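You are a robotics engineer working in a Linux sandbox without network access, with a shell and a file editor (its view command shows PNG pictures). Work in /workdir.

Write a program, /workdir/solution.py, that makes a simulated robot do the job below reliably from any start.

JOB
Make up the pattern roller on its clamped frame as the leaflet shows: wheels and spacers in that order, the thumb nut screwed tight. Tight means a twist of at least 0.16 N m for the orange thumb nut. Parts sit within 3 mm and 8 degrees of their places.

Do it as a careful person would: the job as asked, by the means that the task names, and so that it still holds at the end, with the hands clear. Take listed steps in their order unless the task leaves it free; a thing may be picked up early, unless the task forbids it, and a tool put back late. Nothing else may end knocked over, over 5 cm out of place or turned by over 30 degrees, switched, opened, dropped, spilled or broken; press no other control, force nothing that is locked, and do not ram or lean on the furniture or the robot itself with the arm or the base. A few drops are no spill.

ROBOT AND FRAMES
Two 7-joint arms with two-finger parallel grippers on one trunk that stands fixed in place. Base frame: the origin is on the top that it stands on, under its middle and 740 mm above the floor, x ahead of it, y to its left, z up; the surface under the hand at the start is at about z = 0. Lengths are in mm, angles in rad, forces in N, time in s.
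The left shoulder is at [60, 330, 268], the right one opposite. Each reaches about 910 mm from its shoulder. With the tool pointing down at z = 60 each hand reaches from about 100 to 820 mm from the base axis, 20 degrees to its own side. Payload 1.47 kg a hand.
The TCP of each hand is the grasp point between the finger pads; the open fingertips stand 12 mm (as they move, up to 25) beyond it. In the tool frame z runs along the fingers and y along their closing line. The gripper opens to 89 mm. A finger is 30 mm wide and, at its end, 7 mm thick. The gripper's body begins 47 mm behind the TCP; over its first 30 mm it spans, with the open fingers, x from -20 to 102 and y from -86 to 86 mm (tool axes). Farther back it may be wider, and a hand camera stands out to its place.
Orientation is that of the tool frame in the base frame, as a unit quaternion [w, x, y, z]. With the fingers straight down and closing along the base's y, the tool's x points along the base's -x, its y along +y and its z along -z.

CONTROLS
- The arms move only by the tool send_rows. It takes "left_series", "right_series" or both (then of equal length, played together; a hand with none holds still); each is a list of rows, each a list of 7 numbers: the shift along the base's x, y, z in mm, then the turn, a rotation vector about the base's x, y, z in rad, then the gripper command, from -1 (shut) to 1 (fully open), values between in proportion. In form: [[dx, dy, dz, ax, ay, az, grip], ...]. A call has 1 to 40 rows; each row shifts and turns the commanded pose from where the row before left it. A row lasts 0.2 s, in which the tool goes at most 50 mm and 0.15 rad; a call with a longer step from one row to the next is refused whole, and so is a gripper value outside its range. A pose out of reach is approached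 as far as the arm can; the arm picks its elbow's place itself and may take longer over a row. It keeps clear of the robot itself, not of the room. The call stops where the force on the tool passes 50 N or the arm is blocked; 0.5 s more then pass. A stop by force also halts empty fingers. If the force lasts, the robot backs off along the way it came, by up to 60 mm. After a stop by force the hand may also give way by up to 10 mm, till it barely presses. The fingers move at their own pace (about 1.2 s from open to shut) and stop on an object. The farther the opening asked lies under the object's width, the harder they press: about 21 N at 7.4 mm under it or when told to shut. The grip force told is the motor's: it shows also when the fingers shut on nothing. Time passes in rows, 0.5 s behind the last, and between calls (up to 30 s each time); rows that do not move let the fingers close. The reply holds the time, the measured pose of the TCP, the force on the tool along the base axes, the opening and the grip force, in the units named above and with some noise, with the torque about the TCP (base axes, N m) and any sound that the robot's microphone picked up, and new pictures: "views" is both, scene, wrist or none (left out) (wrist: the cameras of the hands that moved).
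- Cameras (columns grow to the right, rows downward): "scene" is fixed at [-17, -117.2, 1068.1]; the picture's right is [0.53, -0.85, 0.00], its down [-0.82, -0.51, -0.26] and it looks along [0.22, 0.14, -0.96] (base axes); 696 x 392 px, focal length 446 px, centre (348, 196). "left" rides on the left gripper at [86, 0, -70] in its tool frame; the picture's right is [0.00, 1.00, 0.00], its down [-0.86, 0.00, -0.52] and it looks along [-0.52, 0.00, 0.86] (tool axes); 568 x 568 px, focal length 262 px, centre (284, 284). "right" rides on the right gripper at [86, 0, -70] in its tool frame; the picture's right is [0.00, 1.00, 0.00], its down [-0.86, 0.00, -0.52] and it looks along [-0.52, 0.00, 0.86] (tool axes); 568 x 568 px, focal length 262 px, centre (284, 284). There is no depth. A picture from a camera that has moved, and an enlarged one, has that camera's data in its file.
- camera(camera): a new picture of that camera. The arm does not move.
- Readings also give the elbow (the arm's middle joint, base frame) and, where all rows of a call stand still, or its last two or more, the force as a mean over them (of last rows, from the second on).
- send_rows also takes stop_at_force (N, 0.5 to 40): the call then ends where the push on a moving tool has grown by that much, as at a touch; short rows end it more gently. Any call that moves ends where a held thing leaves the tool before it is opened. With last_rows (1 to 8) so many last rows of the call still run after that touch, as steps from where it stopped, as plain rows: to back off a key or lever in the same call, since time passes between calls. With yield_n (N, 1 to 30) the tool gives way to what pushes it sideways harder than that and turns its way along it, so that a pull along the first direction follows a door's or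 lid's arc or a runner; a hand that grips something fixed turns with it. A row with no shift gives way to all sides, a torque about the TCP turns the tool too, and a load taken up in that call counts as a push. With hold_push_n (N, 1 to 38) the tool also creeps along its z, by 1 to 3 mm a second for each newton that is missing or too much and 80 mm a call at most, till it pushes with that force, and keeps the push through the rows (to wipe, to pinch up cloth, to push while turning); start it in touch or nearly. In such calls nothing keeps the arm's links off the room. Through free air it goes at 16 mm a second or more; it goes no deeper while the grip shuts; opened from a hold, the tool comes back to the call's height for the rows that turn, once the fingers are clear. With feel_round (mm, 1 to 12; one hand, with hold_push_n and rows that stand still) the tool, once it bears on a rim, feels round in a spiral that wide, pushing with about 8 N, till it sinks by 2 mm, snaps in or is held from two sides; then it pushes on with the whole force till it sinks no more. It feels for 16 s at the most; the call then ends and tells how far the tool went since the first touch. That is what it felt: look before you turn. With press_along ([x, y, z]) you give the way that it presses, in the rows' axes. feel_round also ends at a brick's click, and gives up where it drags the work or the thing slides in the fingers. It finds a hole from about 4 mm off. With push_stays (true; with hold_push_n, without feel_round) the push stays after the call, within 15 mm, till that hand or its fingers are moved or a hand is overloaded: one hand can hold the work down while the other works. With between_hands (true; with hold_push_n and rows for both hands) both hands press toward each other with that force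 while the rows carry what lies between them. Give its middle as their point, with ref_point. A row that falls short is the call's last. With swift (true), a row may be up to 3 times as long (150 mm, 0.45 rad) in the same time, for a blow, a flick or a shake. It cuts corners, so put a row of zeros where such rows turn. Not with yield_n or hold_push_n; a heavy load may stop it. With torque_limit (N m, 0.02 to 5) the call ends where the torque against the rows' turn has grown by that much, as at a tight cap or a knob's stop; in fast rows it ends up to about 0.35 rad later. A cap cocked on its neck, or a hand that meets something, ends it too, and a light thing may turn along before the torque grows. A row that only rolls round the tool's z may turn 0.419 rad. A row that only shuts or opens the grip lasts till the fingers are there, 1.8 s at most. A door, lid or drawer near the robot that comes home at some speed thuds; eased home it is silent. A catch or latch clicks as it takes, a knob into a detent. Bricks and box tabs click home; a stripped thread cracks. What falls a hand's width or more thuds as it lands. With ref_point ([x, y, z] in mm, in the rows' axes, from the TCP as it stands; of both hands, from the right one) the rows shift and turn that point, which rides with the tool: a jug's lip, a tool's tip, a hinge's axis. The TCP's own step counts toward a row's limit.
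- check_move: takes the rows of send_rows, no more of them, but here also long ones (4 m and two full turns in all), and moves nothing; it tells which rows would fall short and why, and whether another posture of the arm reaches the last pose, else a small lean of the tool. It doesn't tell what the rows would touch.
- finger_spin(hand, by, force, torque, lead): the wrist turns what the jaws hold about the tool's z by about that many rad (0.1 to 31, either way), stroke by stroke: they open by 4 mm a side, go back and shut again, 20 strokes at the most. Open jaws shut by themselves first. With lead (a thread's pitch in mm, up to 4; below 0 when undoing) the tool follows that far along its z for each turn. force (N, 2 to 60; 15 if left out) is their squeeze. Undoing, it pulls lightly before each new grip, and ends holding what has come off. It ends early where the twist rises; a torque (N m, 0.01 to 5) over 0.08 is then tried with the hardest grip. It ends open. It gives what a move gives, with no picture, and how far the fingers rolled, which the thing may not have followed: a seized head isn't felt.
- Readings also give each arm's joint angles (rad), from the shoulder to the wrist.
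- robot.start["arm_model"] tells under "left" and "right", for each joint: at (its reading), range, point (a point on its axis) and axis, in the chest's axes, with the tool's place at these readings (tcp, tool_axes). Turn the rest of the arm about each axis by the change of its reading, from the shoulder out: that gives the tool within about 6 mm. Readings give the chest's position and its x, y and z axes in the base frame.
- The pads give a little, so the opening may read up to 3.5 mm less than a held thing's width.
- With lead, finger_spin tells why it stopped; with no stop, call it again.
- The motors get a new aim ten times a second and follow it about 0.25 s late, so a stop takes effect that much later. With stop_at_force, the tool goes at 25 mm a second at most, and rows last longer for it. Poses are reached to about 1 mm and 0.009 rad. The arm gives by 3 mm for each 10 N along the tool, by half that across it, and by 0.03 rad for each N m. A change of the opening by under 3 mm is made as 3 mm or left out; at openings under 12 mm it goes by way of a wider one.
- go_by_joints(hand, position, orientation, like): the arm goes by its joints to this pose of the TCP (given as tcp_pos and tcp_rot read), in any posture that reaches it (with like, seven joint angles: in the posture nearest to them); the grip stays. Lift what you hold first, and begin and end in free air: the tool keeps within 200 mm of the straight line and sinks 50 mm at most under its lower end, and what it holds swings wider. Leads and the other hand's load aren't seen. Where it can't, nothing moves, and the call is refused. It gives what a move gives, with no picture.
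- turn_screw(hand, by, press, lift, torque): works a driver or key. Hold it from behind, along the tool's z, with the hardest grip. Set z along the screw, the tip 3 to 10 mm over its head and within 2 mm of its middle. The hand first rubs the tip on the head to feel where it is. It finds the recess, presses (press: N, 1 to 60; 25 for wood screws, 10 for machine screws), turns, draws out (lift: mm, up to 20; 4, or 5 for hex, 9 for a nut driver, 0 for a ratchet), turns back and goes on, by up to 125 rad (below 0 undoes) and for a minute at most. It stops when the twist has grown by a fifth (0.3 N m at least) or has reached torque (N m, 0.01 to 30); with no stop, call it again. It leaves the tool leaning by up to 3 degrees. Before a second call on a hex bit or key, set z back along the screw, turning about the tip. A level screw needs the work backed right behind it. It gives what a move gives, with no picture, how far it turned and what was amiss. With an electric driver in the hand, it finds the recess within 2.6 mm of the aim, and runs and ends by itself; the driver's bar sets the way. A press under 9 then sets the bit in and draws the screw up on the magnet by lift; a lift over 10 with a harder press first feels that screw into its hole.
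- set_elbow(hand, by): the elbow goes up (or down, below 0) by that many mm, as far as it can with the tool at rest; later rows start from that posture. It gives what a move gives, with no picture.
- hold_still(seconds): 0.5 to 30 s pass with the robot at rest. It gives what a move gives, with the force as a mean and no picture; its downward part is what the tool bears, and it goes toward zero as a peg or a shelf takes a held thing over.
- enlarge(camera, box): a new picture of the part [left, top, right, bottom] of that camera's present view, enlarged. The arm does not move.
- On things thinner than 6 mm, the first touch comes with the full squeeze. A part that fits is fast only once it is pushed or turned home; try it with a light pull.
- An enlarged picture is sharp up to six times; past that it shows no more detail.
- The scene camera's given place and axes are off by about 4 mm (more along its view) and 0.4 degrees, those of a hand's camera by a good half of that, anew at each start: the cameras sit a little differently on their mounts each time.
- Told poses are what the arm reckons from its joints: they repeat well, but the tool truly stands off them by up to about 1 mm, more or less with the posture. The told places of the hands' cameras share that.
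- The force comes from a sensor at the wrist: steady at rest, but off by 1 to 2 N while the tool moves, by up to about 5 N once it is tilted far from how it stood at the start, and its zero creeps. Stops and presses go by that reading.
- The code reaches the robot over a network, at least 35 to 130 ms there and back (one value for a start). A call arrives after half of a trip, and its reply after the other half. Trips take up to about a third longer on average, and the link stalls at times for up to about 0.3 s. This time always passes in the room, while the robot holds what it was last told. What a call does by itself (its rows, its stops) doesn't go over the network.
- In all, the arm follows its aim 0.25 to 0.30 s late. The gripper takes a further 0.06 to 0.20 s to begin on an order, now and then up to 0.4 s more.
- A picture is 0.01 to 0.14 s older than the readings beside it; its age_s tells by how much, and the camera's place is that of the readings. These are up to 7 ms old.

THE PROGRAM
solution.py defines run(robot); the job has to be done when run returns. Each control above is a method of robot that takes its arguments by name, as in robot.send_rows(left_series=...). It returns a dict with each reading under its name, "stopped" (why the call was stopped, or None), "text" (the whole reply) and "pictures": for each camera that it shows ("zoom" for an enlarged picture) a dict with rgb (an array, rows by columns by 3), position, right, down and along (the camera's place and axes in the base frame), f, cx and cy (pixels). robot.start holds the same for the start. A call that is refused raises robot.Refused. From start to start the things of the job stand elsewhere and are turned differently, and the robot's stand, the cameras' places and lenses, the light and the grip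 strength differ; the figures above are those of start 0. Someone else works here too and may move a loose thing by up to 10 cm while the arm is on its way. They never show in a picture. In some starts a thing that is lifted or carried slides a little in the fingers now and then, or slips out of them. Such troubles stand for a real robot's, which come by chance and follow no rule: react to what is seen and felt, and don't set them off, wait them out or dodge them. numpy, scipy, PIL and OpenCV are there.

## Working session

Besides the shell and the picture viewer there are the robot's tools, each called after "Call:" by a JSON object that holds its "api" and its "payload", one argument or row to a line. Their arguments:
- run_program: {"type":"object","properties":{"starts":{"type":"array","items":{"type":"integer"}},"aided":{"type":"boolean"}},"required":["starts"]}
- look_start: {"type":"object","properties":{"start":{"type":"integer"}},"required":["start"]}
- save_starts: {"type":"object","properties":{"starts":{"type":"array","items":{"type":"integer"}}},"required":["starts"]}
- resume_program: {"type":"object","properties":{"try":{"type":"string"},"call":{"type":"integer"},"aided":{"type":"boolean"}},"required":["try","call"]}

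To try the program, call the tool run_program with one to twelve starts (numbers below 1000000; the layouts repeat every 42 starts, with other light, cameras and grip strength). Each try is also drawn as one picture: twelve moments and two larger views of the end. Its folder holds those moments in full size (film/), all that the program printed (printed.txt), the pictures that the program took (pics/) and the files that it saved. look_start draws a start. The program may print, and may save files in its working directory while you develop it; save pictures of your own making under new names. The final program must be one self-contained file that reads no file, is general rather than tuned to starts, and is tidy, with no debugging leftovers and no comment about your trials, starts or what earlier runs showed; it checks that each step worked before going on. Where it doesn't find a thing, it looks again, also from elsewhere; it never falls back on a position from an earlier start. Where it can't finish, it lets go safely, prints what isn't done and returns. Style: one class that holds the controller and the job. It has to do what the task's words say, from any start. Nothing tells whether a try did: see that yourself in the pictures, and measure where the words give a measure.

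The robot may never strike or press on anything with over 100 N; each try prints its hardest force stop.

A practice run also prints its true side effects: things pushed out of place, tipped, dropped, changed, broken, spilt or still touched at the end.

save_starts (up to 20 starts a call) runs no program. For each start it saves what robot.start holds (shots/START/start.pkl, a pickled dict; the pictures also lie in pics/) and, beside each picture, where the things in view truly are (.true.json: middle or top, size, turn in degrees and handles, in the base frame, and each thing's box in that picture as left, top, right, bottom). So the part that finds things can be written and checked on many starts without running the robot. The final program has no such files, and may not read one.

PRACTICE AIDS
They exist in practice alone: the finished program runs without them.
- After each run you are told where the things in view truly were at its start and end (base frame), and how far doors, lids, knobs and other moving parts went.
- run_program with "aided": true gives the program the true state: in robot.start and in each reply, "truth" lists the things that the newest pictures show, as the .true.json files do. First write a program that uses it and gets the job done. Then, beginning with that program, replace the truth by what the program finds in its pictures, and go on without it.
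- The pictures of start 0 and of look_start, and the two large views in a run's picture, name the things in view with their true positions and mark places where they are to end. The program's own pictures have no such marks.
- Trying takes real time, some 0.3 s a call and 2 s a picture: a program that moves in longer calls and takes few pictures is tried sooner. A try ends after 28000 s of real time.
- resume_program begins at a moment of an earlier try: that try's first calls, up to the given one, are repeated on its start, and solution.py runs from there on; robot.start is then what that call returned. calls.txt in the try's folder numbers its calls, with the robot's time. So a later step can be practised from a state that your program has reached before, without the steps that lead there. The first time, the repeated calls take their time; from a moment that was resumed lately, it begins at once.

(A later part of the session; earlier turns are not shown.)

```bash
cd /workdir; cat src/15_motion.py src/20_plans.py
```

```text
    # ------------------------------------------------------------------ moving

    def rows(self, hand, rows, **options):
        """Send rows of shifts and turns with the present grip; tell why they stopped, if they did."""
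        series = [[*map(float, row), self.grip[hand]] for row in rows]
        reply = self.call("send_rows", **{hand + "_series": series}, **options)
        self.check_load(hand)
        return reply["stopped"]

    def glide(self, hand, position, axes=None, guard=8.0):
        """Go straight to a pose; tell whether the tool got there without meeting anything."""
        shift = position - self.position(hand)
        turn = np.zeros(3) if axes is None else Rotation.from_matrix(axes @ self.axes(hand).T).as_rotvec()
        count = int(np.clip(np.ceil(max(np.linalg.norm(shift) / 5, np.linalg.norm(turn) / 0.1)), 1, 40))
        stopped = self.rows(hand, [np.hstack([shift, turn]) / count] * count, stop_at_force=guard)
        turned = axes is None or Rotation.from_matrix(axes @ self.axes(hand).T).magnitude() < 0.05
        return turned and np.linalg.norm(position - self.position(hand)) < (1.0 if stopped else 3.0)

    def set_opening(self, hand, opening):
        self.grip[hand] = float(np.clip(2 * opening / FULL_OPENING - 1, -1, 1))
        self.rows(hand, np.zeros((1, 6)))

    def check_load(self, hand):
        """Notice a part that has left the fingers."""
        load = self.load[hand]
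        if load is not None and self.opening(hand) < 2 * SIZE[load.kind][0] - 9:
            self.load[hand] = None
            self.suspect(self.position(hand))
            raise RuntimeError(f"the {load.kind} part slipped out of the fingers")

    def route(self, hand, goal, margin):
        """Postures that lead to goal by free, straight joint moves; None if none are found."""
        ends = np.array([self.posture(hand), goal])
        setting = (self.opening(hand), self.fixtures() + self.loose_solids(), self.load[hand])
        at_ends = self.clearance(hand, ends, *setting)

        def free(postures):
            away = np.maximum(np.abs(postures[:, None] - ends) @ LEVERS - 150, 0)
            wanted = np.minimum(margin, (at_ends - 2 + away * margin / 400).min(1))
            return self.clearance(hand, postures, *setting) >= wanted

        def passable(one, two):
            postures = np.linspace(one, two, 2 + int(np.abs(two - one) @ LEVERS / (margin + 8)))
            return free(postures[::5]).all() and free(postures).all()

        if passable(*ends):
            return [goal]
        nodes = self.waypoints(hand, ends)
        nodes = np.vstack([ends, nodes[free(nodes)]])
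        costs = np.linalg.norm((nodes[:, None] - nodes) * LEVERS, axis=-1) + 150
        if self.load[hand] is not None:
            heights = np.maximum(self.links(hand, nodes)[0][:, 7, 2] - 220, 0)
            costs += 2 * (heights[:, None] + heights)
        passed = set()
        for _ in range(250):
            lengths, before = dijkstra(costs, indices=0, return_predecessors=True)
            if not np.isfinite(lengths[1]):
                break
            way = [1]
            while way[0] != 0:
                way.insert(0, before[way[0]])
            for one, two in zip(way, way[1:]):
                if (one, two) not in passed and not passable(nodes[one], nodes[two]):
                    costs[one, two] = costs[two, one] = np.inf
                    break
                passed.add((one, two))
            else:
                return list(nodes[way[1:]])
        return None

    def waypoints(self, hand, ends):
        """Postures through which a route between two postures may lead."""
        origins, axes = self.links(hand, ends)
        outward = np.einsum("nji,nj->ni", axes[:, 7] * (-1, -1, 1), (origins[:, 7] - origins[:, 0]) * (1, 1, 0))
        swings = ends[:, 6] - np.pi + np.arctan2(outward[:, 1], outward[:, 0])
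        raised = [self.solve(hand, origins[:, 7] + lift * UP, axes[:, 7], swings) for lift in (50, 130, 230)]
        shares = self.random.uniform(size=(60, 1))
        between = ends[0] + shares * (ends[1] - ends[0])
        upright = between + self.random.uniform(0, 1, (60, 1)) * (PARKED - between) * (0, 1, 1, 1, 1, 1, 0)
        nodes = np.vstack([*raised, *self.trail[hand][-16:], upright + self.random.normal(0, 0.15, upright.shape),
                           *(end + self.random.normal(0, spread, (12, 7)) for end in ends for spread in (0.15, 0.4))])
        limits = self.arm[hand].limits
        return np.clip(nodes[np.isfinite(nodes[:, 0])], limits[:, 0] + 0.1, limits[:, 1] - 0.1)

    def travel(self, hand, goal):
        """Bring an arm to a posture through free air."""
        for margin in (22, 14, 8, 8, 4, 4, 2):
            way = self.route(hand, goal, margin)
            if way is not None and all(self.swing_to(hand, posture) for posture in way):
                self.trail[hand] += way
                return
        raise RuntimeError(f"the {hand} arm found no free way")

    def swing_to(self, hand, goal):
        """A straight joint move, made in short hops so that the arm keeps to it."""
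        start = self.posture(hand)
        length = np.abs((goal - start) * (1, 1, 1, 1, 1, 1, 0.4)).max()
        if length < 0.01:
            return True
        origins, axes = self.links(hand, goal)
        if length < 0.75:
            try:
                reply = self.call("go_by_joints", hand=hand, position=origins[0, 7].tolist(),
                                  orientation=np.roll(Rotation.from_matrix(axes[0, 7]).as_quat(), 1).tolist(),
                                  like=(goal * self.arm[hand].sense).tolist())
                self.check_load(hand)
                return not reply["stopped"] and np.abs(self.posture(hand) - goal).max() < 0.3
            except self.robot.Refused:
                if length < 0.15:
                    return False
        return self.swing_to(hand, (start + goal) / 2) and self.swing_to(hand, goal)

    def park(self, hand):
        """Raise an arm out of the other one's way."""
        if np.abs(self.posture(hand) - self.rest[hand]).max() > 0.15:
            self.travel(hand, self.rest[hand])

    def bring(self, hand, posture, opening=None):
        """Bring an arm to a posture, with the other one parked."""
        self.park(self.partner(hand))
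        if opening is not None:
            self.set_opening(hand, opening)
        self.travel(hand, posture)
    # ------------------------------------------------------------------ choosing postures

    def choose_rest(self, hand):
        """The raised posture in which an arm waits: turned outwards, off the walls and the axle."""
        turns, leans = (grid.ravel() for grid in np.meshgrid(np.arange(-2.0, 2.01, 0.2), (0.0, 0.2, 0.4)))
        postures = PARKED + np.outer(turns, np.eye(7)[0]) + np.outer(leans, np.eye(7)[1])
        room = self.clearance(hand, postures, FULL_OPENING, self.fixtures(), other=PARKED)
        outwards = 0.4 * np.sign(self.arm[hand].shoulder[1])
        merit = np.minimum(room, 28) - 8 * np.abs(turns - outwards) - 20 * leans
        if self.frame is not None:
            middles, radii, link = self.body(hand, postures, FULL_OPENING)
            aside = np.linalg.norm(middles[..., :2] - self.frame[:2], axis=-1) - radii
            merit += 0.3 * np.minimum(aside[:, link == 2].min(1), 140)
        return postures[np.argmax(merit)]

    @staticmethod
    def crowding(free, room):
        """The cost of paths with so much clearance at their points; the first point needs more."""
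        least = np.minimum(free.min(1), free[:, 0] - 8)
        return np.where(least > -3, 3 * np.maximum(1 - least / room, 0) ** 2, np.inf)

    def choose(self, hand, paths, axes, costs, opening, solids, room=12.0):
        """The best of several straight tool paths, with the postures along it; None if none will do.

        paths holds a few points for each candidate, axes its tool axes and costs what speaks
        against it.  Less than room round the arm costs extra.
        """
        swings = (0, 0.3, -0.3, 0.6, -0.6, 0.9, -0.9, 1.3, -1.3, 1.7, -1.7, 2.2, -2.2)
        crowded = self.crowding(self.hand_room(paths, axes, opening, solids), room)
        index, swing, branch = (grid.ravel() for grid in np.meshgrid(
            np.flatnonzero(np.isfinite(crowded + costs)), swings, (1, -1)))
        reached = np.isfinite(self.solve(hand, paths[index, -1], axes[index], swing, branch)[:, 0])
        index, swing, branch = index[reached], swing[reached], branch[reached]
        postures = self.solve(hand, paths[index], axes[index, None], swing[:, None], branch[:, None])
        limits = self.arm[hand].limits
        slack = np.minimum(postures - limits[:, 0], limits[:, 1] - postures).min(1)
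        costs = (costs[index] + 0.5 * np.abs(swing) + 0.5 * (branch < 0) + 2 * np.maximum(0.35 - slack, 0).sum(1)
                 + 3 * np.maximum(0.8 - postures[..., 3], 0).max(1) + np.ptp(postures, axis=1).max(1) ** 2
                 + 0.05 * np.abs(postures[:, 0] - self.posture(hand)).sum(1))
        bounds = costs + crowded[index]
        order = np.argsort(bounds)[:min(np.isfinite(bounds).sum(), 2400)]
        other, best = self.rest[self.partner(hand)], None
        for first in range(0, len(order), 40):
            batch = order[first:first + 40]
            if best is not None and bounds[batch[0]] > best.cost:
                break
            free = self.clearance(hand, postures[batch].reshape(-1, 7), opening, solids, at_work=True, other=other)
            totals = costs[batch] + self.crowding(free.reshape(len(batch), -1), room)
            pick = batch[np.argmin(totals)]
            if totals.min() < (np.inf if best is None else best.cost):
                best = Record(hand=hand, cost=totals.min(), index=index[pick], axes=axes[index[pick]],
                              path=paths[index[pick]], postures=postures[pick], opening=opening)
        return best

    def grasps(self, kind, plain):
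        """Ways of taking a part that lies flat: plain ones from straight above, or slanted ones.

        For each: the tool's axes, the middle of the part's underside in these axes, the way from
        the grasp back to where the approach begins, and what speaks against it.
        """
        radius, height = SIZE[kind]
        if plain:
            heading = np.arange(48) * np.pi / 24
            tilt, lean, side, slant = np.zeros((4, len(heading)))
            gap, length = tilt + (4.5 if kind == "nut" else 2.5), tilt + 65
        else:
            heading, tilt, lean, side, slant, gap, length = self.random.uniform(
                (0, -0.55, -0.3, -12, -1, -4, 20), (2 * np.pi, 1.1, 0.3, 12, 2, height - 6, 150), (9000, 7)).T
            lean = np.sign(lean) * np.maximum(np.abs(lean) - 0.1, 0)
            slant, gap, length = np.clip(slant, 0, 1), np.maximum(gap, 2.5), np.maximum(length, 60)
        axes = self.pointing(heading, tilt) @ self.turned(0, lean)
        up = axes[:, 2]
        crossing = gap + FINGER_HALF_WIDTH * np.abs(up[:, 0]) + side * up[:, 0] + (radius + 12) * np.abs(up[:, 1])
        feet = np.outer(side, (1, 0, 0)) + self.finger_reach(2 * radius) * UP - crossing[:, None] * up
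        depth = height - crossing - radius * np.abs(up[:, 1])
        back = length[:, None] * (np.outer(1 - slant, UP) - slant[:, None] * axes[:, :, 2])
        costs = np.abs(tilt) + 5 * np.abs(lean) + 0.3 * np.maximum(8 - depth, 0) + 0.002 * length
        sight = np.einsum("nji,nj->ni", axes, -back) + feet - LENS
        usable = (depth > 4) & (np.abs(np.arctan2(-sight[:, 0], sight[:, 2]) - 0.4) < 0.45)
        return axes[usable], feet[usable], back[usable], costs[usable]

    def plan_reach(self, hand, place, grasps, opening, solids):
        """The best of these grasps for a hand at a place on the table."""
        axes, feet, back, costs = grasps
        ends = place - np.einsum("nij,nj->ni", axes, feet)
        paths = ends[:, None] + back[:, None] * np.array([[1.0], [0.7], [0.4], [0.15], [0.0]])
        for failed in self.failures:
            if failed.hand == hand and np.linalg.norm(failed.place - place) < 15:
                costs = costs + 6 * np.exp(-np.sum((axes - failed.axes) ** 2, (1, 2)) / 0.2)
        near = [solid for solid in solids if self.distances(place[None], [solid])[0] < 700]
        plan = self.choose(hand, paths, axes, costs, opening, near)
        if plan is not None:
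            plan.place, plan.foot = place, feet[plan.index]
        return plan

    def plan_grasp(self, part, slanted_too=True):
        """The best way to take a part; plain, with a hand that reaches the axle, if possible."""
        solids = self.fixtures() + self.loose_solids(part)
        best = None
        for plain, spare, extra in ((True, 26, 0.0), (True, 14, 0.8), (False, 14, RELAY_COST)):
            if (best is not None and best.total < extra + 0.4) or not (plain or slanted_too):
                break
            grasps = self.grasps(part.kind, plain)
            for hand in HANDS:
                plan = self.plan_reach(hand, part.middle - (0, 0, SIZE[part.kind][1] / 2), grasps,
                                       2 * SIZE[part.kind][0] + spare, solids)
                if plan is not None:
                    plan.part, plan.direct = part, plain and hand in self.stations
                    plan.total = plan.cost + (extra + self.stations[hand].cost if plan.direct else RELAY_COST)
                    best = plan if best is None or plan.total < best.total else best
        return best

    def plan_stations(self):
        """For each hand that can work at the axle, its best posture there."""
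        headings = np.arange(24) * np.pi / 12
        heights = AXLE_TOP + np.array([65, 20, -PALM + 12])
        paths = np.tile(np.array([*self.frame[:2], 0]) + np.outer(heights, UP), (len(headings), 1, 1))
        plans = [self.choose(hand, paths, self.pointing(headings), 0 * headings, 70.0, self.fixtures(), 25.0)
                 for hand in HANDS]
        plans = [plan for plan in plans if plan is not None]
        if not plans:
            raise RuntimeError("neither hand reaches the axle")
        least = min(plan.cost for plan in plans)
        return {plan.hand: Record(postures=plan.postures, axes=plan.axes, cost=plan.cost - least, foot=None)
                for plan in plans if plan.cost < least + 2}

    def plan_relay(self, hand):
        """How to set the held part down at a free place from which it can be taken plainly."""
        load = self.load[hand]
        solids = self.fixtures() + self.loose_solids()
        room = np.min([self.distances(self.spots + height * UP, solids + self.pedestals()) for height in (15, 150, 300)], 0)
        strain = {name: np.abs(np.linalg.norm((self.spots - self.arm[name].shoulder)[:, :2], axis=1) - 450) for name in HANDS}
        onwards = np.min([strain[name] + 50 * station.cost for name, station in self.stations.items()], 0)
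        costs = (3 * np.maximum(110 - room, 0) + np.maximum(strain[hand], 120) + np.maximum(onwards, 120) + 300 * self.unseen
                 + 2 * np.maximum(140 - self.spots[:, 0], 0) + 0.2 * np.linalg.norm(self.spots[:, :2] - self.frame[:2], axis=1))
        costs[(room < 45) | (self.table_margin(self.spots) < 70)] = np.inf
        for failed in self.failures:
            costs += 500 * (np.linalg.norm(self.spots - failed.place, axis=1) < 60)
        headings = np.arange(24) * np.pi / 12
        grasps = (self.pointing(headings, load.tilt), np.tile(load.foot, (24, 1)), np.tile(65 * UP, (24, 1)), 0 * headings)
        best, least = None, 6.0
        for rank in range(14):
            spot = self.spots[np.argmin(costs)]
            if np.isinf(costs.min()) or least < 1 + 0.3 * rank:
                break
            costs[np.linalg.norm(self.spots - spot, axis=1) < 70] = np.inf
            plan = self.plan_reach(hand, spot, grasps, 2 * SIZE[load.kind][0] + 14, solids)
            if plan is not None and plan.cost < least:
                onward = self.plan_grasp(Record(kind=load.kind, middle=spot + SIZE[load.kind][1] / 2 * UP), False)
                if onward is not None and onward.direct and onward.total < min(RELAY_COST - 0.3, least - plan.cost):
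                    best, least = plan, plan.cost + onward.total
        if best is None:
            raise RuntimeError("there is no free place to set a part down")
        return best

    def table_margin(self, points):
        """How far inside the table's edges points lie."""
        local = (points @ self.turned(2, self.table.yaw))[..., :2]
        return np.minimum(local - self.table.low, self.table.high - local).min(-1)
```

```bash
cd /workdir; cat src/60_job.py
```

```text
    # ------------------------------------------------------------------ the axle

    def learn_axle(self, hand):
        """Find the axle's tip, and how the camera sits on the hand, by rolling the hand over it."""
        station = self.stations[hand]
        self.set_opening(hand, 70)
        self.bring(hand, station.postures[0])
        tip, spread, sightings = np.array([*self.frame[:2], AXLE_TOP]), 14.0, []
        for posture in self.outlooks(hand):
            self.travel(hand, posture)
            view = self.close_up(hand, tip, 12 + spread)
            found, score = self.find_tip(view, tip, spread)
            if score > 0.35:
                sightings.append((view, self.project(view, found)))
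                tip, spread = found, 8.0
        if len(sightings) < 3:
            raise RuntimeError("the axle's tip is not to be seen")

        def misfits(values):
            errors = [values[2:5] / 3, values[5:] / 0.005]
            for view, pixel in sightings:
                view.position, view.axes = self.corrected(view, values[2:])
                errors.append((self.at_height(view, pixel, AXLE_TOP)[:2] - values[:2]) / 0.2)
            return np.hstack(errors)

        fit = least_squares(misfits, np.hstack([tip[:2], np.zeros(6)]), loss="soft_l1", x_scale=[1] * 5 + [0.01] * 3)
        self.mount[hand], self.frame[:2], station.foot = fit.x[2:], fit.x[:2], np.append(fit.x[:2], 0)
        self.refine_frame(self.look(hand))

    def roll_range(self, hand, postures, most, room):
        """How far, up to most, the hand can roll back and forth from postures and keep this room."""
        ends = []
        for rolls in (np.linspace(0, -most, 13), np.linspace(0, most, 13)):
            rolled = (np.atleast_2d(postures)[:, None] + np.outer(rolls, ROLL)).reshape(-1, 7)
            free = self.clearance(hand, rolled, self.opening(hand), self.fixtures()) > room
            free &= np.abs(rolled[:, 6]) < self.arm[hand].limits[6, 1] - 0.15
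            ends.append(rolls[np.argmin(np.append(free.reshape(-1, 13).all(0)[1:], False))])
        return ends

    def outlooks(self, hand):
        """Postures over the axle at two heights, rolled as widely as there is room for."""
        high, low = self.stations[hand].postures[:2]
        one, other = np.outer(self.roll_range(hand, (high, low), 1.5, 10), ROLL)
        middle = (one + other) / 2
        return [high + middle, high + one, low + one, low + middle, low + other, high + other]

    def height_on_axle(self, hand, kind, expected):
        """How high a part's underside is on the axle; None unless it shows there, about as expected."""
        foot, high = self.stations[hand].foot + expected * UP, self.stations[hand].postures[0]
        self.bring(hand, high)
        for roll in (0, *self.roll_range(hand, high, 1.5, 10)):
            self.travel(hand, high + roll * ROLL)
            view = self.close_up(hand, foot + SIZE[kind][1] / 2 * UP, SIZE[kind][0] + 10)
            found, _, score = self.find_part(view, kind, foot, UP, (0.7, 0.7, 8, 0))
            if score > 0.42:
                return found[2]
        return None

    # ------------------------------------------------------------------ taking parts

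    def fetch(self, kind):
        """Take a part of this kind so that it can go on the axle; tell which hand has it."""
        for hand in HANDS:
            if self.load[hand] is not None:
                self.set_down(hand)
        for _ in range(8):
            plan = self.next_grasp(kind)
            if plan.direct and self.stations[plan.hand].foot is None:
                self.learn_axle(plan.hand)
            if self.pick(plan):
                if plan.direct:
                    return plan.hand
                self.set_down(plan.hand)
        raise RuntimeError(f"the {kind} part could not be taken")

    def next_grasp(self, kind):
        """A plan for taking a part of this kind; those that the growing stack would hem in go first."""
        for _ in range(3):
            if not self.search([kind], 12):
                raise RuntimeError(f"no {kind} part is to be found")
            for part in sorted(self.parts, key=lambda part: np.linalg.norm(part.middle[:2] - self.frame[:2])):
                if part.kind == kind:
                    plan = self.plan_grasp(part)
                    if plan is not None:
                        return plan
                    self.forget(part)
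                    self.suspect(part.middle)
        raise RuntimeError(f"neither hand can get at the {kind} part")

    def forget(self, part):
        self.parts = [other for other in self.parts if other is not part]

    def measure(self, hand, part):
        """Find a part's exact place with the camera above it; False if it is not there."""
        self.note_parts(self.look(hand))
        if not any(other is part for other in self.parts):
            return False
        (radius, height), spread = SIZE[part.kind], min(part.error, 12) + 3
        view = self.close_up(hand, part.middle, radius + spread + 3)
        foot, _, score = self.find_part(view, part.kind, part.middle - height / 2 * UP, UP, (spread, spread, 0, 0))
        if score < 0.42:
            self.forget(part)
            self.suspect(part.middle)
            return False
        part.middle, part.error = foot + height / 2 * UP, 3.0
        return True

    def begin(self, plan, opening=None):
        """Bring a hand to the start of a planned path; remember the plan if there is no way there."""
        try:
            self.bring(plan.hand, plan.postures[0], opening)
        except RuntimeError:
            self.failures.append(plan)
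            raise

    def pick(self, plan):
        """Take a part as planned; False if it lies otherwise than was thought."""
        hand, part = plan.hand, plan.part
        radius, height = SIZE[part.kind]

        def room(shift):
            return self.hand_room(plan.path + shift, plan.axes, plan.opening, self.fixtures() + self.loose_solids(part)).min()

        needed = min(room(0.0), 4) - 2
        self.begin(plan, plan.opening)
        if not self.measure(hand, part):
            return False
        shift = part.middle - height / 2 * UP - plan.place
        if np.linalg.norm(shift) > 20 or room(shift) < needed:
            return False
        if all(self.glide(hand, point + shift, plan.axes, 5.0) for point in plan.path[2:]):
            foot = (plan.place + shift - self.position(hand)) @ plan.axes
            self.set_opening(hand, 0)
            if abs(self.opening(hand) - 2 * radius + 1) < 4:
                self.forget(part)
                self.load[hand] = Record(kind=part.kind, foot=foot * (1, 0, 1), tilt=np.arcsin(plan.axes[2, 0]))
            else:
                self.set_opening(hand, plan.opening)
        if self.load[hand] is None:
            self.failures.append(plan)
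            part.error = 10.0
        self.glide(hand, plan.path[0] + shift, plan.axes, 15.0)
        return self.load[hand] is not None

    def inspect_load(self, hand):
        """Find how the part sits in the fingers; False if that cannot be made out."""
        load, position, axes = self.load[hand], self.position(hand), self.axes(hand)
        radius, height = SIZE[load.kind]
        foot, up = position + axes @ load.foot, axes @ self.turned(1, -load.tilt) @ -UP
        view = self.close_up(hand, foot + height / 2 * up, radius + 12)
        for spread in ((4, 1.5, 4, 0.12), (12, 1.5, 12, 0.5)):
            found, axis, score = self.find_part(view, load.kind, foot, up, spread)
            if score > 0.52:
                shift = (found - foot) @ axes * (1, 0, 1)
                tilt = np.arctan2(axis @ axes[:, 0], -axis @ axes[:, 2]) - load.tilt
                trust = 0.5 if np.linalg.norm(shift) < 2.5 and abs(tilt) < 0.05 else 1.0
                load.foot, load.tilt = load.foot + trust * shift, load.tilt + trust * tilt
                return True
        return False

    def set_down(self, hand):
        """Put the held part on a free place of the table."""
        self.inspect_load(hand)
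        plan, kind = self.plan_relay(hand), self.load[hand].kind
        self.begin(plan)
        if self.glide(hand, plan.path[-1] + 12 * UP, plan.axes, 4.0):
            self.glide(hand, plan.path[-1] - 3 * UP, plan.axes, 3.0)
        self.load[hand] = None
        self.set_opening(hand, plan.opening)
        self.parts.append(Record(kind=kind, middle=plan.place + SIZE[kind][1] / 2 * UP, error=8.0))
        self.glide(hand, plan.path[0], plan.axes, 15.0)

    # ------------------------------------------------------------------ building the roller

    def load_foot(self, hand):
        return self.position(hand) + self.axes(hand) @ self.load[hand].foot

    def lower_load(self, hand, height, guard=8.0):
        """Move the load, upright on the axle's line, till its underside is at a height."""
        station, load = self.stations[hand], self.load[hand]
        axes = station.axes @ self.turned(1, load.tilt)
        return self.glide(hand, station.foot + height * UP - axes @ load.foot, axes, guard)

    def slip_on(self, hand):
        """Bring the held part's hole down over the axle's tip; tell whether it went on."""
        station, load = self.stations[hand], self.load[hand]
        depth = 3.5 if load.kind == "nut" else 8.0
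        self.bring(hand, station.postures[0])
        for _ in range(3):
            if not self.inspect_load(hand) or abs(load.tilt) > 0.15 or abs(load.foot[0]) > 10:
                return False
            if all(self.lower_load(hand, AXLE_TOP + height) for height in (22, 11, 4)):
                self.lower_load(hand, AXLE_TOP - 10, 4.0 if load.kind == "nut" else 9.0)
                if self.load_foot(hand)[2] > AXLE_TOP - 8:
                    self.rows(hand, np.zeros((5, 6)), hold_push_n=7, feel_round=5, press_along=[0, 0, -1])
                if self.load_foot(hand)[2] < AXLE_TOP - depth:
                    return True
            self.glide(hand, self.position(hand) + 30 * UP, guard=15.0)
        return False

    def let_down(self, hand):
        """Carry the threaded part as far down the axle as the hand goes, and let go."""
        load, position = self.load[hand], self.position(hand)
        lowest = max(self.stack_top() - 2 + position[2] - self.load_foot(hand)[2], AXLE_TOP - PALM + 4)
        self.glide(hand, np.append(position[:2], min(lowest, position[2])), guard=8.0)
        self.load[hand] = None
        self.set_opening(hand, 2 * SIZE[load.kind][0] + 20)

    def start_nut(self, hand):
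        """Give the nut on the axle's tip a first turn, so that its thread takes, and let go."""
        _, ahead = self.roll_range(hand, self.posture(hand), 1.0, 5)
        step = np.array([0, 0, -PITCH / (2 * np.pi), 0, 0, -1]) * max(ahead, 0.1) / 8
        self.rows(hand, [step] * 8, torque_limit=0.12, ref_point=(self.load_foot(hand) - self.position(hand)).tolist())
        self.load[hand] = None
        self.set_opening(hand, NUT_OPENING)

    def leave_axle(self, hand):
        """Draw a hand that is at the axle straight up and off it."""
        position = self.position(hand)
        if np.linalg.norm(position[:2] - self.frame[:2]) < 30 and position[2] < AXLE_TOP + 60:
            self.glide(hand, np.append(position[:2], AXLE_TOP + 65), guard=15.0)

    def add(self, kind):
        """Put a part on the axle and see that it is there."""
        expected, allowed = (AXLE_TOP - 7, 7) if kind == "nut" else (self.stack_top(), 5)
        for _ in range(6):
            hand = None
            try:
                hand = self.fetch(kind)
                if self.slip_on(hand):
                    (self.start_nut if kind == "nut" else self.let_down)(hand)
                    self.leave_axle(hand)
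            except RuntimeError as trouble:
                print(f"Trouble: {trouble}.")
                self.back_off()
            if hand is not None and self.load[hand] is None:
                height = self.height_on_axle(hand, kind, expected)
                if height is not None and abs(height - expected) < allowed:
                    return
                self.suspect(self.frame)
        raise RuntimeError(f"the {kind} part could not be put on the axle")

    def tighten(self):
        """Run the nut down its thread, and see and feel that it is tight."""
        hand = max(self.stations, key=self.spinning_room)
        station, seat, twist = self.stations[hand], AXLE_TOP - THREAD_LENGTH, 0.0
        if station.foot is None:
            self.learn_axle(hand)
        for _ in range(5):
            height = self.height_on_axle(hand, "nut", seat + 3)
            if height is None:
                raise RuntimeError("the nut is not on the axle")
            if twist > 1.2 * TIGHT and height < seat + 2.5:
                print(f"The nut took a twist of {twist:.2f} N m.")
                return
            self.bring(hand, station.postures[0], NUT_OPENING)
            if self.glide(hand, station.foot + (height + 27) * UP, station.axes, 5.0):
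                twist = self.feel_twist(hand) if self.spin_nut(hand) else 0.0
            self.set_opening(hand, NUT_OPENING)
            self.leave_axle(hand)
        raise RuntimeError("the nut did not get tight")

    def spinning_room(self, hand):
        """The least room, up to what is ample, that a hand has while it rolls over the axle."""
        station = self.stations[hand]
        rolls = np.linspace(min(station.postures[1, 6], -0.3), 2.8, 25) - station.postures[1, 6]
        room = self.clearance(hand, station.postures[1] + np.outer(rolls, ROLL), NUT_OPENING, self.fixtures(),
                              other=self.rest[self.partner(hand)])
        return min(room.min(), 8) - station.cost

    def spin_nut(self, hand):
        """Spin the nut between the open fingers down the thread; tell whether something stopped it."""
        left = 2 * np.pi * (THREAD_LENGTH - 3) / PITCH
        for _ in range(12):
            reply = self.call("finger_spin", hand=hand, by=float(np.clip(left, 1, 31)), lead=PITCH, torque=1.4 * TIGHT)
            left -= reply["fingers rolled"]
            if reply["stopped"] or left < 1:
                break
        return bool(reply["stopped"])

    def feel_twist(self, hand):
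        """Grip the nut and urge it on in small steps; tell the twist that it withstands."""
        unloaded, twist = self.state[hand + "_ft_torque"][2], 0.0
        self.set_opening(hand, 0)
        for _ in range(40):
            if twist < 1.3 * TIGHT:
                self.rows(hand, [(0, 0, 0, 0, 0, -0.015), np.zeros(6), np.zeros(6)])
                twist = max(twist, self.state[hand + "_ft_torque"][2] - unloaded)
        return twist

    def back_off(self):
        """After a mishap: open empty fingers and get clear of the axle."""
        for hand in HANDS:
            if self.load[hand] is None and self.opening(hand) < 40:
                self.set_opening(hand, 45)
            if self.frame is not None:
                self.leave_axle(hand)

    def withdraw(self):
        """Put down what is still held and raise both arms clear of the work."""
        steps = [self.back_off]
        steps += [partial(self.set_down, hand) for hand in HANDS if self.load[hand] is not None]
        for step in steps + [partial(self.park, hand) for hand in HANDS]:
            try:
                step()
            except (RuntimeError, self.robot.Refused) as trouble:
                print(f"Trouble while withdrawing: {trouble}.")

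    def build(self):
        """The job from first to last."""
        order = self.survey()
        sequence = [kind for wheel in order for kind in (wheel, "spacer")][:-1]
        self.search(sequence + ["nut"], 6)
        self.stations = self.plan_stations()
        self.learn_axle(min(self.stations, key=lambda hand: self.stations[hand].cost))
        for kind in sequence:
            self.add(kind)
            self.stack.append(kind)
        self.add("nut")
        self.tighten()

    def run(self):
        try:
            self.build()
            print(f"Done: the axle holds {', '.join(self.stack)} and the tight nut.")
        except (RuntimeError, self.robot.Refused) as trouble:
            print(f"Not done: {trouble}.  The axle holds {', '.join(self.stack) or 'nothing'}; the nut is not known to be tight.")
        self.withdraw()


def run(robot):
    RollerJob(robot).run()
```

```bash
cd /workdir; cat src/30_wide.py src/40_close.py
```

```text
    # ------------------------------------------------------------------ pictures

    def view_of(self, picture, camera):
        """A picture with its camera's pose, corrected by what is known of the mount."""
        axes = np.array([picture["right"], picture["down"], picture["along"]], float).T
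        view = Record(camera=camera, rgb=picture["rgb"], f=picture["f"], masks=None,
                      centre=np.array([picture["cx"], picture["cy"]]) - 0.5,
                      half=np.array(picture["rgb"].shape[1::-1]) / 2,
                      told=(np.array(picture["position"], float), axes), robot=self.robot_spheres())
        view.position, view.axes = self.corrected(view, self.mount[camera])
        return view

    def lens_of(self, hand):
        """A hand's camera as it is told to sit on the tool."""
        view, axes = self.view_of(self.robot.start["pictures"][hand], hand), self.axes(hand)
        view.told = ((view.told[0] - self.position(hand)) @ axes, axes.T @ view.told[1])
        return view

    def view_from(self, hand, posture):
        """The view, without a picture, that a hand's camera has in a posture."""
        lens = self.lens[hand]
        origins, axes = self.links(hand, posture)
        middles, radii, _ = self.body(hand, posture, self.opening(hand))
        place, turn = self.corrected(lens, self.mount[hand])
        return Record(camera=hand, f=lens.f, centre=lens.centre, half=lens.half, robot=(middles[0], radii),
                      position=origins[0, 7] + axes[0, 7] @ place, axes=axes[0, 7] @ turn)

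    def look(self, camera):
        return self.view_of(self.call("camera", camera=camera)["pictures"][camera], camera)

    @staticmethod
    def corrected(view, mount):
        """Place and axes of a camera that is shifted and turned by mount in its own axes."""
        position, axes = view.told
        return position + axes @ mount[:3], axes @ Rotation.from_rotvec(mount[3:]).as_matrix()

    @staticmethod
    def project(view, points):
        """Pixel coordinates of points; those behind the camera land far outside the picture."""
        local = (np.asarray(points, float) - view.position) @ view.axes
        pixels = view.centre + view.f * local[..., :2] / np.maximum(local[..., 2:], 1.0)
        return np.where(local[..., 2:] > 1.0, pixels, -1e4)

    @staticmethod
    def at_height(view, pixels, height):
        """Where the rays through pixels meet a level plane."""
        flat = (np.asarray(pixels, float) - view.centre) / view.f
        rays = np.concatenate([flat, np.ones_like(flat[..., :1])], -1) @ view.axes.T
        return view.position + rays * (height - view.position[2]) / np.minimum(rays[..., 2:], -1e-3)

    def sample(self, view, image, points):
        """Values of an image where points appear in it, NaN outside."""
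        pixels = self.project(view, points).astype(np.float32)
        grid = pixels.reshape(-1, pixels.shape[-2], 2)
        values = cv2.remap(image, grid, None, cv2.INTER_LINEAR, borderValue=(np.nan,) * 4)
        return values.reshape(pixels.shape[:-1] + image.shape[2:])

    @staticmethod
    def shades(view):
        """Per pixel: log of red over green, log of green over blue, brightest channel."""
        smooth = cv2.GaussianBlur(view.rgb.astype(np.float32), (0, 0), 0.8) + 2.0
        red, green, blue = np.log(smooth).transpose(2, 0, 1)
        return red - green, green - blue, smooth.max(2)

    def learn_table_colour(self, camera):
        """Take the commonest beige on the table's plane as this camera's colour reference."""
        grid = np.stack(np.meshgrid(np.arange(0, 700, 6.0), np.arange(-450, 450, 6.0), [0.0]), -1)
        found = np.concatenate([
            self.sample(view, cv2.blur(np.dstack(self.shades(view)), (5, 5)), grid[:, :, 0]).reshape(-1, 3)
            for view in self.views if view.camera == camera])
        found = found[found[:, 2] > 60]
        counts, reds, yellows = np.histogram2d(found[:, 0], found[:, 1], (40, 50), ((-0.16, 0.24), (-0.08, 0.42)))
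        counts = cv2.GaussianBlur(counts, (0, 0), 1.5)
        peaks = np.argwhere((counts == cv2.dilate(counts, np.ones((7, 7)))) & (counts > 0.25 * counts.max()))
        red, yellow = peaks[np.argmax(peaks[:, 1])]
        self.table_colour[camera] = (reds[red] + 0.005, yellows[yellow] + 0.005)

    def masks(self, view):
        """Which pixels have the colour of what, judged against the table top."""
        if view.masks is None:
            red, yellow, light = self.shades(view)
            red, yellow = red - self.table_colour[view.camera][0], yellow - self.table_colour[view.camera][1]
            beige = (np.abs(red) < 0.06) & (np.abs(yellow) < 0.07) & (light > 55)
            usual = np.median(light[beige]) if beige.sum() > 200 else 130.0
            weight = (beige & (light > 0.6 * usual)).astype(np.float32)
            around = (cv2.blur(weight * light, (101, 101)) + 0.02 * usual) / (cv2.blur(weight, (101, 101)) + 0.02)
            level = light / around
            golden = red + 0.15 * yellow > 0.23
            view.masks = {
                "table": beige & (level > 0.6),
                "paper": (np.abs(red) < 0.1) & (yellow < -0.06) & (yellow > -0.3) & (level > 1.0),
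                "wood": (red > 0.15) & (red < 0.36) & (yellow > 0.0) & (yellow < 0.4) & (level > 0.3),
                "olive": (red > -0.2) & (yellow > 0.4) & ~golden,
                "red": (red > 0.55) & (yellow < 0.1),
                "nut": (red > 0.36) & (red < 0.8) & (yellow > 0.1),
                "yellow": (red < 0.35) & (yellow > 0.7) & golden,
                "green": (red < -0.35) & (yellow > 0.15),
                "blue": (red < -0.22) & (yellow < -0.35),
                "black": (np.abs(red) < 0.2) & (yellow > -0.45) & (yellow < 0.2) & (level < 0.42),
                "grey": (np.abs(red) < 0.13) & (yellow > -0.45) & (yellow < -0.06) & (level < 0.72),
            }
            view.masks["spacer"] = view.masks["black"] | view.masks["grey"]
            view.masks["wheel"] = np.any([view.masks[wheel] for wheel in WHEELS], 0)
        return view.masks

    def evidence(self, views, colour, points, blur):
        """The share of the views that show a colour at each of the points."""
        total, count = 0.0, 0.0
        for view in views:
            mask = cv2.GaussianBlur(self.masks(view)[colour].astype(np.float32), (0, 0), blur)
            values = self.sample(view, mask, points)
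            total, count = total + np.nan_to_num(values), count + np.isfinite(values)
        return total / np.maximum(count, 1)

    # ------------------------------------------------------------------ the fixed things

    @staticmethod
    def placed(pose, points):
        """Points given in the axes of a thing that stands at pose (x, y, yaw)."""
        return np.asarray(points, float) @ Rotation.from_rotvec(pose[2] * UP).as_matrix().T + [*pose[:2], 0]

    @staticmethod
    def on_sheet(places):
        """Places on the leaflet's sheet as points in the leaflet's axes."""
        across, up = np.asarray(places, float).T
        return np.stack([across, up * np.sin(SHEET_LEAN), up * np.cos(SHEET_LEAN)], -1)

    def find_pattern(self, pattern):
        """Pose and score of a thing, given as rows of (colour, weight, points at one height)."""
        step, reach = 6.0, 50
        xs, ys = np.arange(-300, 1200, step), np.arange(-900, 900, step)
        maps = [weight / len(points) * self.evidence(self.views, colour, np.stack(np.broadcast_arrays(
            xs[:, None], ys, points[0][2]), -1), 1.5) for colour, weight, points in pattern]
        best = (-np.inf, None)
        for yaw in np.arange(0, 2 * np.pi, 0.05):
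            score = 0.0
            for layer, (_, _, points) in zip(maps, pattern):
                for i, j in np.rint(self.placed((0, 0, yaw), points)[:, :2] / step).astype(int) + reach:
                    score = score + layer[i:len(xs) - 2 * reach + i, j:len(ys) - 2 * reach + j]
            i, j = np.unravel_index(np.argmax(score), score.shape)
            best = max(best, (score[i, j], (xs[i + reach], ys[j + reach], yaw)))
        layers = [(view, 0.3 if view.camera == "scene" else 1.0, {
            colour: cv2.GaussianBlur(self.masks(view)[colour].astype(np.float32), (0, 0), 2.0)
            for colour, _, _ in pattern}) for view in self.views]

        def misfit(pose):
            return -sum(trust * weight * np.nan_to_num(self.sample(view, images[colour], self.placed(pose, points))).mean()
                        for view, trust, images in layers for colour, weight, points in pattern)

        simplex = np.array(best[1]) + np.vstack([np.zeros(3), np.diag([6, 6, 0.04])])
        fit = minimize(misfit, best[1], method="Nelder-Mead",
                       options={"initial_simplex": simplex, "xatol": 0.2, "fatol": 1e-3, "maxfev": 120})
        return fit.x, best[0] / sum(weight for _, weight, _ in pattern if weight > 0)

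    def find_frame(self):
        """The clamp by its wooden board and post and the roller's olive handle."""
        along = np.arange(-30, 171, 20)
        return self.find_pattern((
            ("wood", 1.0, [(x, y, 12) for x in along for y in (-29, 29)] + [(-39, y, 12) for y in (-15, 0, 15)] * 2),
            ("wood", -0.7, [(x, y, 3) for x in along[:7] for y in (-45, 45)] + [(-54, y, 3) for y in (-20, 0, 20)] * 2),
            ("olive", 1.0, [(x, 0, 93) for x in (82, 92, 102, 112, 122, 180)]),
            ("olive", -0.3, [(x, 0, 93) for x in (45, 55, 65)]),
            ("wood", 0.5, [(x, y, 116) for x in (142, 154) for y in (-12, 0, 12)])))

    def find_leaflet(self):
        """The leaflet by its white sheet and the layout of the pictures on it."""
        rows = (("wheel", 1.0, (-65, -45, 133, 153), 233), ("wheel", 1.0, (-63, -43, 137, 157), 147),
                ("wheel", 0.5, (-62, 64, 88), 52), ("olive", 1.0, (-10, 10, 135, 160, 185), 48),
                ("olive", 0.3, (-150, -125), 222), ("paper", 0.5, (-195, -110, 10, 110, 195), 20),
                ("paper", 0.3, (-195, -110, -10, 90, 195), 135), ("paper", 0.2, (60, 120, 190), 285),
                ("paper", -0.3, (-180, -90, 0, 90, 180), -12))
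        return self.find_pattern([(colour, weight, self.on_sheet([(u, up) for u in across]))
                                  for colour, weight, across, up in rows])

    def read_order(self):
        """The wheels in the order of the leaflet's steps, or None while that is not clear."""
        patch = np.array([(u, v) for u in range(-16, 17, 4) for v in range(-9, 10, 3)])
        points = np.array([self.placed(self.leaflet, self.on_sheet(patch + place)) for place in WHEEL_PICTURES])
        seen = np.array([self.evidence(self.views, wheel, points, 0.5).mean(1) for wheel in WHEELS])
        order = seen.argmax(0)
        clear = len(set(order)) == len(WHEELS) and np.all(seen.max(0) > 0.08 + 0.7 * seen.sum(0))
        return [WHEELS[i] for i in order] if clear else None

    def find_table(self):
        """The table top: its yaw, with y towards the wall behind the leaflet, and its extent."""
        step = 6.0
        grid = np.stack(np.broadcast_arrays(np.arange(-500, 1400, step)[:, None], np.arange(-1100, 1100, step), 0.0), -1)
        top = (self.evidence(self.views, "table", grid, 2.0) > 0.3).astype(np.uint8)
        top = cv2.morphologyEx(top, cv2.MORPH_OPEN, np.ones((9, 9)))
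        _, labels, stats, _ = cv2.connectedComponentsWithStats(cv2.dilate(top, np.ones((7, 7))))
        points = grid[(labels == 1 + np.argmax(stats[1:, 4])) & (top > 0)]
        ahead = self.frame[2] + np.pi * (np.cos(self.frame[2] - self.leaflet[2]) < 0)
        behind_leaflet = self.placed((0, 0, -ahead), self.placed(self.leaflet, (0, 200, 0)))[1]
        edges = np.arange(behind_leaflet, behind_leaflet + 500, 2.0)
        best = (0.0, ahead, behind_leaflet + 50)
        for yaw in ahead + np.arange(-0.12, 0.121, 0.01):
            depths = np.sort(self.placed((0, 0, -yaw), points)[:, 1])
            before, at, beyond = (np.searchsorted(depths, edges + shift) for shift in (-18, 0, 18))
            fall = (at - before) - (beyond - at)
            best = max(best, (fall.max(), yaw, edges[np.argmax(fall)]))
        _, yaw, wall = best
        feet = self.placed((0, 0, -yaw), [self.arm[hand].shoulder for hand in HANDS])[:, :2]
        low, high = np.percentile(self.placed((0, 0, -yaw), points)[:, :2], (0.5, 99.5), axis=0)
        return Record(yaw=yaw, low=np.minimum(low, feet.min(0) - 100),
                      high=np.maximum((high[0], wall), feet.max(0) + (100, 140)))

    @staticmethod
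    def ring(count):
        """Evenly spread unit vectors in the level plane."""
        angles = np.arange(count) * 2 * np.pi / count
        return np.stack([np.cos(angles), np.sin(angles), 0 * angles], -1)
    # ------------------------------------------------------------------ close looks

    def close_up(self, hand, point, radius):
        """An enlarged picture of what a hand's camera sees round a point."""
        view = self.view_from(hand, self.posture(hand))
        half = np.clip(1.15 * radius * view.f / ((point - view.position) @ view.axes[:, 2]), 45, 200)
        middle = np.clip(self.project(view, point), half, 2 * view.half - half)
        box = np.rint(np.hstack([middle - half, middle + half])).astype(int).tolist()
        return self.view_of(self.call("enlarge", camera=hand, box=box)["pictures"]["zoom"], hand)

    def edge_strength(self, view, gradients, lines):
        """How well sets of lines in space (set, line, point) lie on the edges of a picture."""
        pixels = self.project(view, lines)
        along = np.diff(pixels, axis=2).reshape(len(lines), -1, 2)
        along /= np.linalg.norm(along, axis=-1, keepdims=True) + 1e-9
        middles = (pixels[:, :, 1:] + pixels[:, :, :-1]).reshape(len(lines), -1, 2).astype(np.float32) / 2
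        by_x, by_y = (cv2.remap(gradient, middles, None, cv2.INTER_LINEAR) for gradient in gradients)
        across = np.linalg.norm(by_x * along[..., 1:] - by_y * along[..., :1], axis=-1)
        lengthwise = np.linalg.norm(by_x * along[..., :1] + by_y * along[..., 1:], axis=-1)
        return (np.maximum(across - lengthwise, 0) / (across + 0.08)).mean(1)

    def fit_outline(self, view, outline, spread, point):
        """The values, within spread of zero, that lay outline(values) best on a picture's edges.

        Random trials close in on them while the picture is blurred less and less.  Their score
        is told too.
        """
        scale = view.f / np.linalg.norm(point - view.position)
        image = np.log(view.rgb.astype(np.float32) + 12)
        trials = self.random.uniform(-1, 1, (6000, len(spread))) * spread
        for blur in (0.6, 0.6, 0.5, 0.5, 0.4, 0.4, 0.3, 0.3, 0.25, 0.2, 0.2, 0.2, 0.2):
            sigma = max(blur * scale, 1.0)
            smooth = cv2.GaussianBlur(image, (0, 0), sigma)
            gradients = [cv2.Sobel(smooth, -1, *order, scale=sigma / 3) for order in ((1, 0), (0, 1))]
            scores = self.edge_strength(view, gradients, outline(trials))
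            best = trials[np.argsort(-scores)[:int(100 * blur)]]
            picks = self.random.integers(0, len(best), (3, 600))
            trials = np.vstack([best, best[picks[0] // 2] + 0.6 * (best[picks[1]] - best[picks[2]])
                                + self.random.normal(0, blur ** 2 / 16, (600, len(spread))) * spread])
            trials = np.clip(trials, -spread, spread)
        return best[0], scores.max()

    @staticmethod
    def arcs(edges, phase=0.0):
        """Points along arcs round the z axis, given as in EDGES; phase turns their lobes."""
        radius, lobes, height, first, last = np.array(edges, float).T[:, :, None]
        angles = first + (last - first) * np.linspace(0, 1, 17)
        radii = radius + lobes * np.cos(8 * angles - phase)
        return np.stack([radii * np.cos(angles), radii * np.sin(angles), height + 0 * radii], -1)

    @staticmethod
    def facing(view, point, up=UP):
        """Axes at a point with z along up and x towards the camera."""
        sideways = np.cross(up, view.position - point)
        sideways /= np.linalg.norm(sideways)
        return np.array([np.cross(sideways, up), sideways, up]).T

    def find_tip(self, view, guess, spread):
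        """Where a close-up shows the axle's tip, taken to be as high as guess, and the score."""
        rounds = self.arcs(((3.05, 0, 0, -3.14, 0), (3.05, 0, 0, 0, 3.14), (AXLE_RADIUS, 0, -THREAD_LENGTH, -1.2, 1.2)))
        sides = [np.linspace((0, y, -2.5), (0, y, -24), 17) for y in (-AXLE_RADIUS, AXLE_RADIUS)]
        lines = guess + np.vstack([rounds, sides]) @ self.facing(view, guess).T
        shift, score = self.fit_outline(view, lambda shifts: lines + shifts[:, None, None], spread * (1 - UP), guess)
        return guess + shift, score

    def find_part(self, view, kind, foot, up, spread):
        """A part's pose in a close-up: the middle of its underside, its axis, and the score.

        spread tells how far it may be from the guess: towards the camera, sideways, along its
        axis, and leaning towards the camera.
        """
        axes, middle = self.facing(view, foot, up), SIZE[kind][1] / 2 * UP

        def outline(values):
            turns = axes @ self.turned(1, values[:, 3])
            lines = (self.arcs(EDGES[kind], values[:, 4, None, None]) - middle) @ turns[:, None].swapaxes(2, 3)
            return lines + (foot + (values[:, :3] + middle) @ axes.T)[:, None, None]

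        values, score = self.fit_outline(view, outline, np.append(spread, 4.0 * (kind == "nut")), foot)
        up = axes @ self.turned(1, values[3]) @ UP
        return foot + axes @ (values[:3] + middle) - middle[2] * up, up, score

    def refine_frame(self, view):
        """Turn the frame's model about the axle until the board's edges fit a picture."""
        (middle, _, _), (length, width, half), _ = FRAME_SOLIDS[0]
        lines = np.array([np.linspace((middle + start * length, side * width, 2 * half),
                                      (middle + end * length, side * width, 2 * half), 17)
                          for side in (-1, 1) for start, end in ((-0.9, 0), (0, 0.9))])

        def outline(turns):
            return lines @ self.turned(2, self.frame[2] + turns).swapaxes(2, 3) + [*self.frame[:2], 0]

        turn, score = self.fit_outline(view, outline, np.array([0.08]), np.array([*self.frame[:2], 0]))
        if score > 0.25:
            self.frame[2] += turn[0]
```

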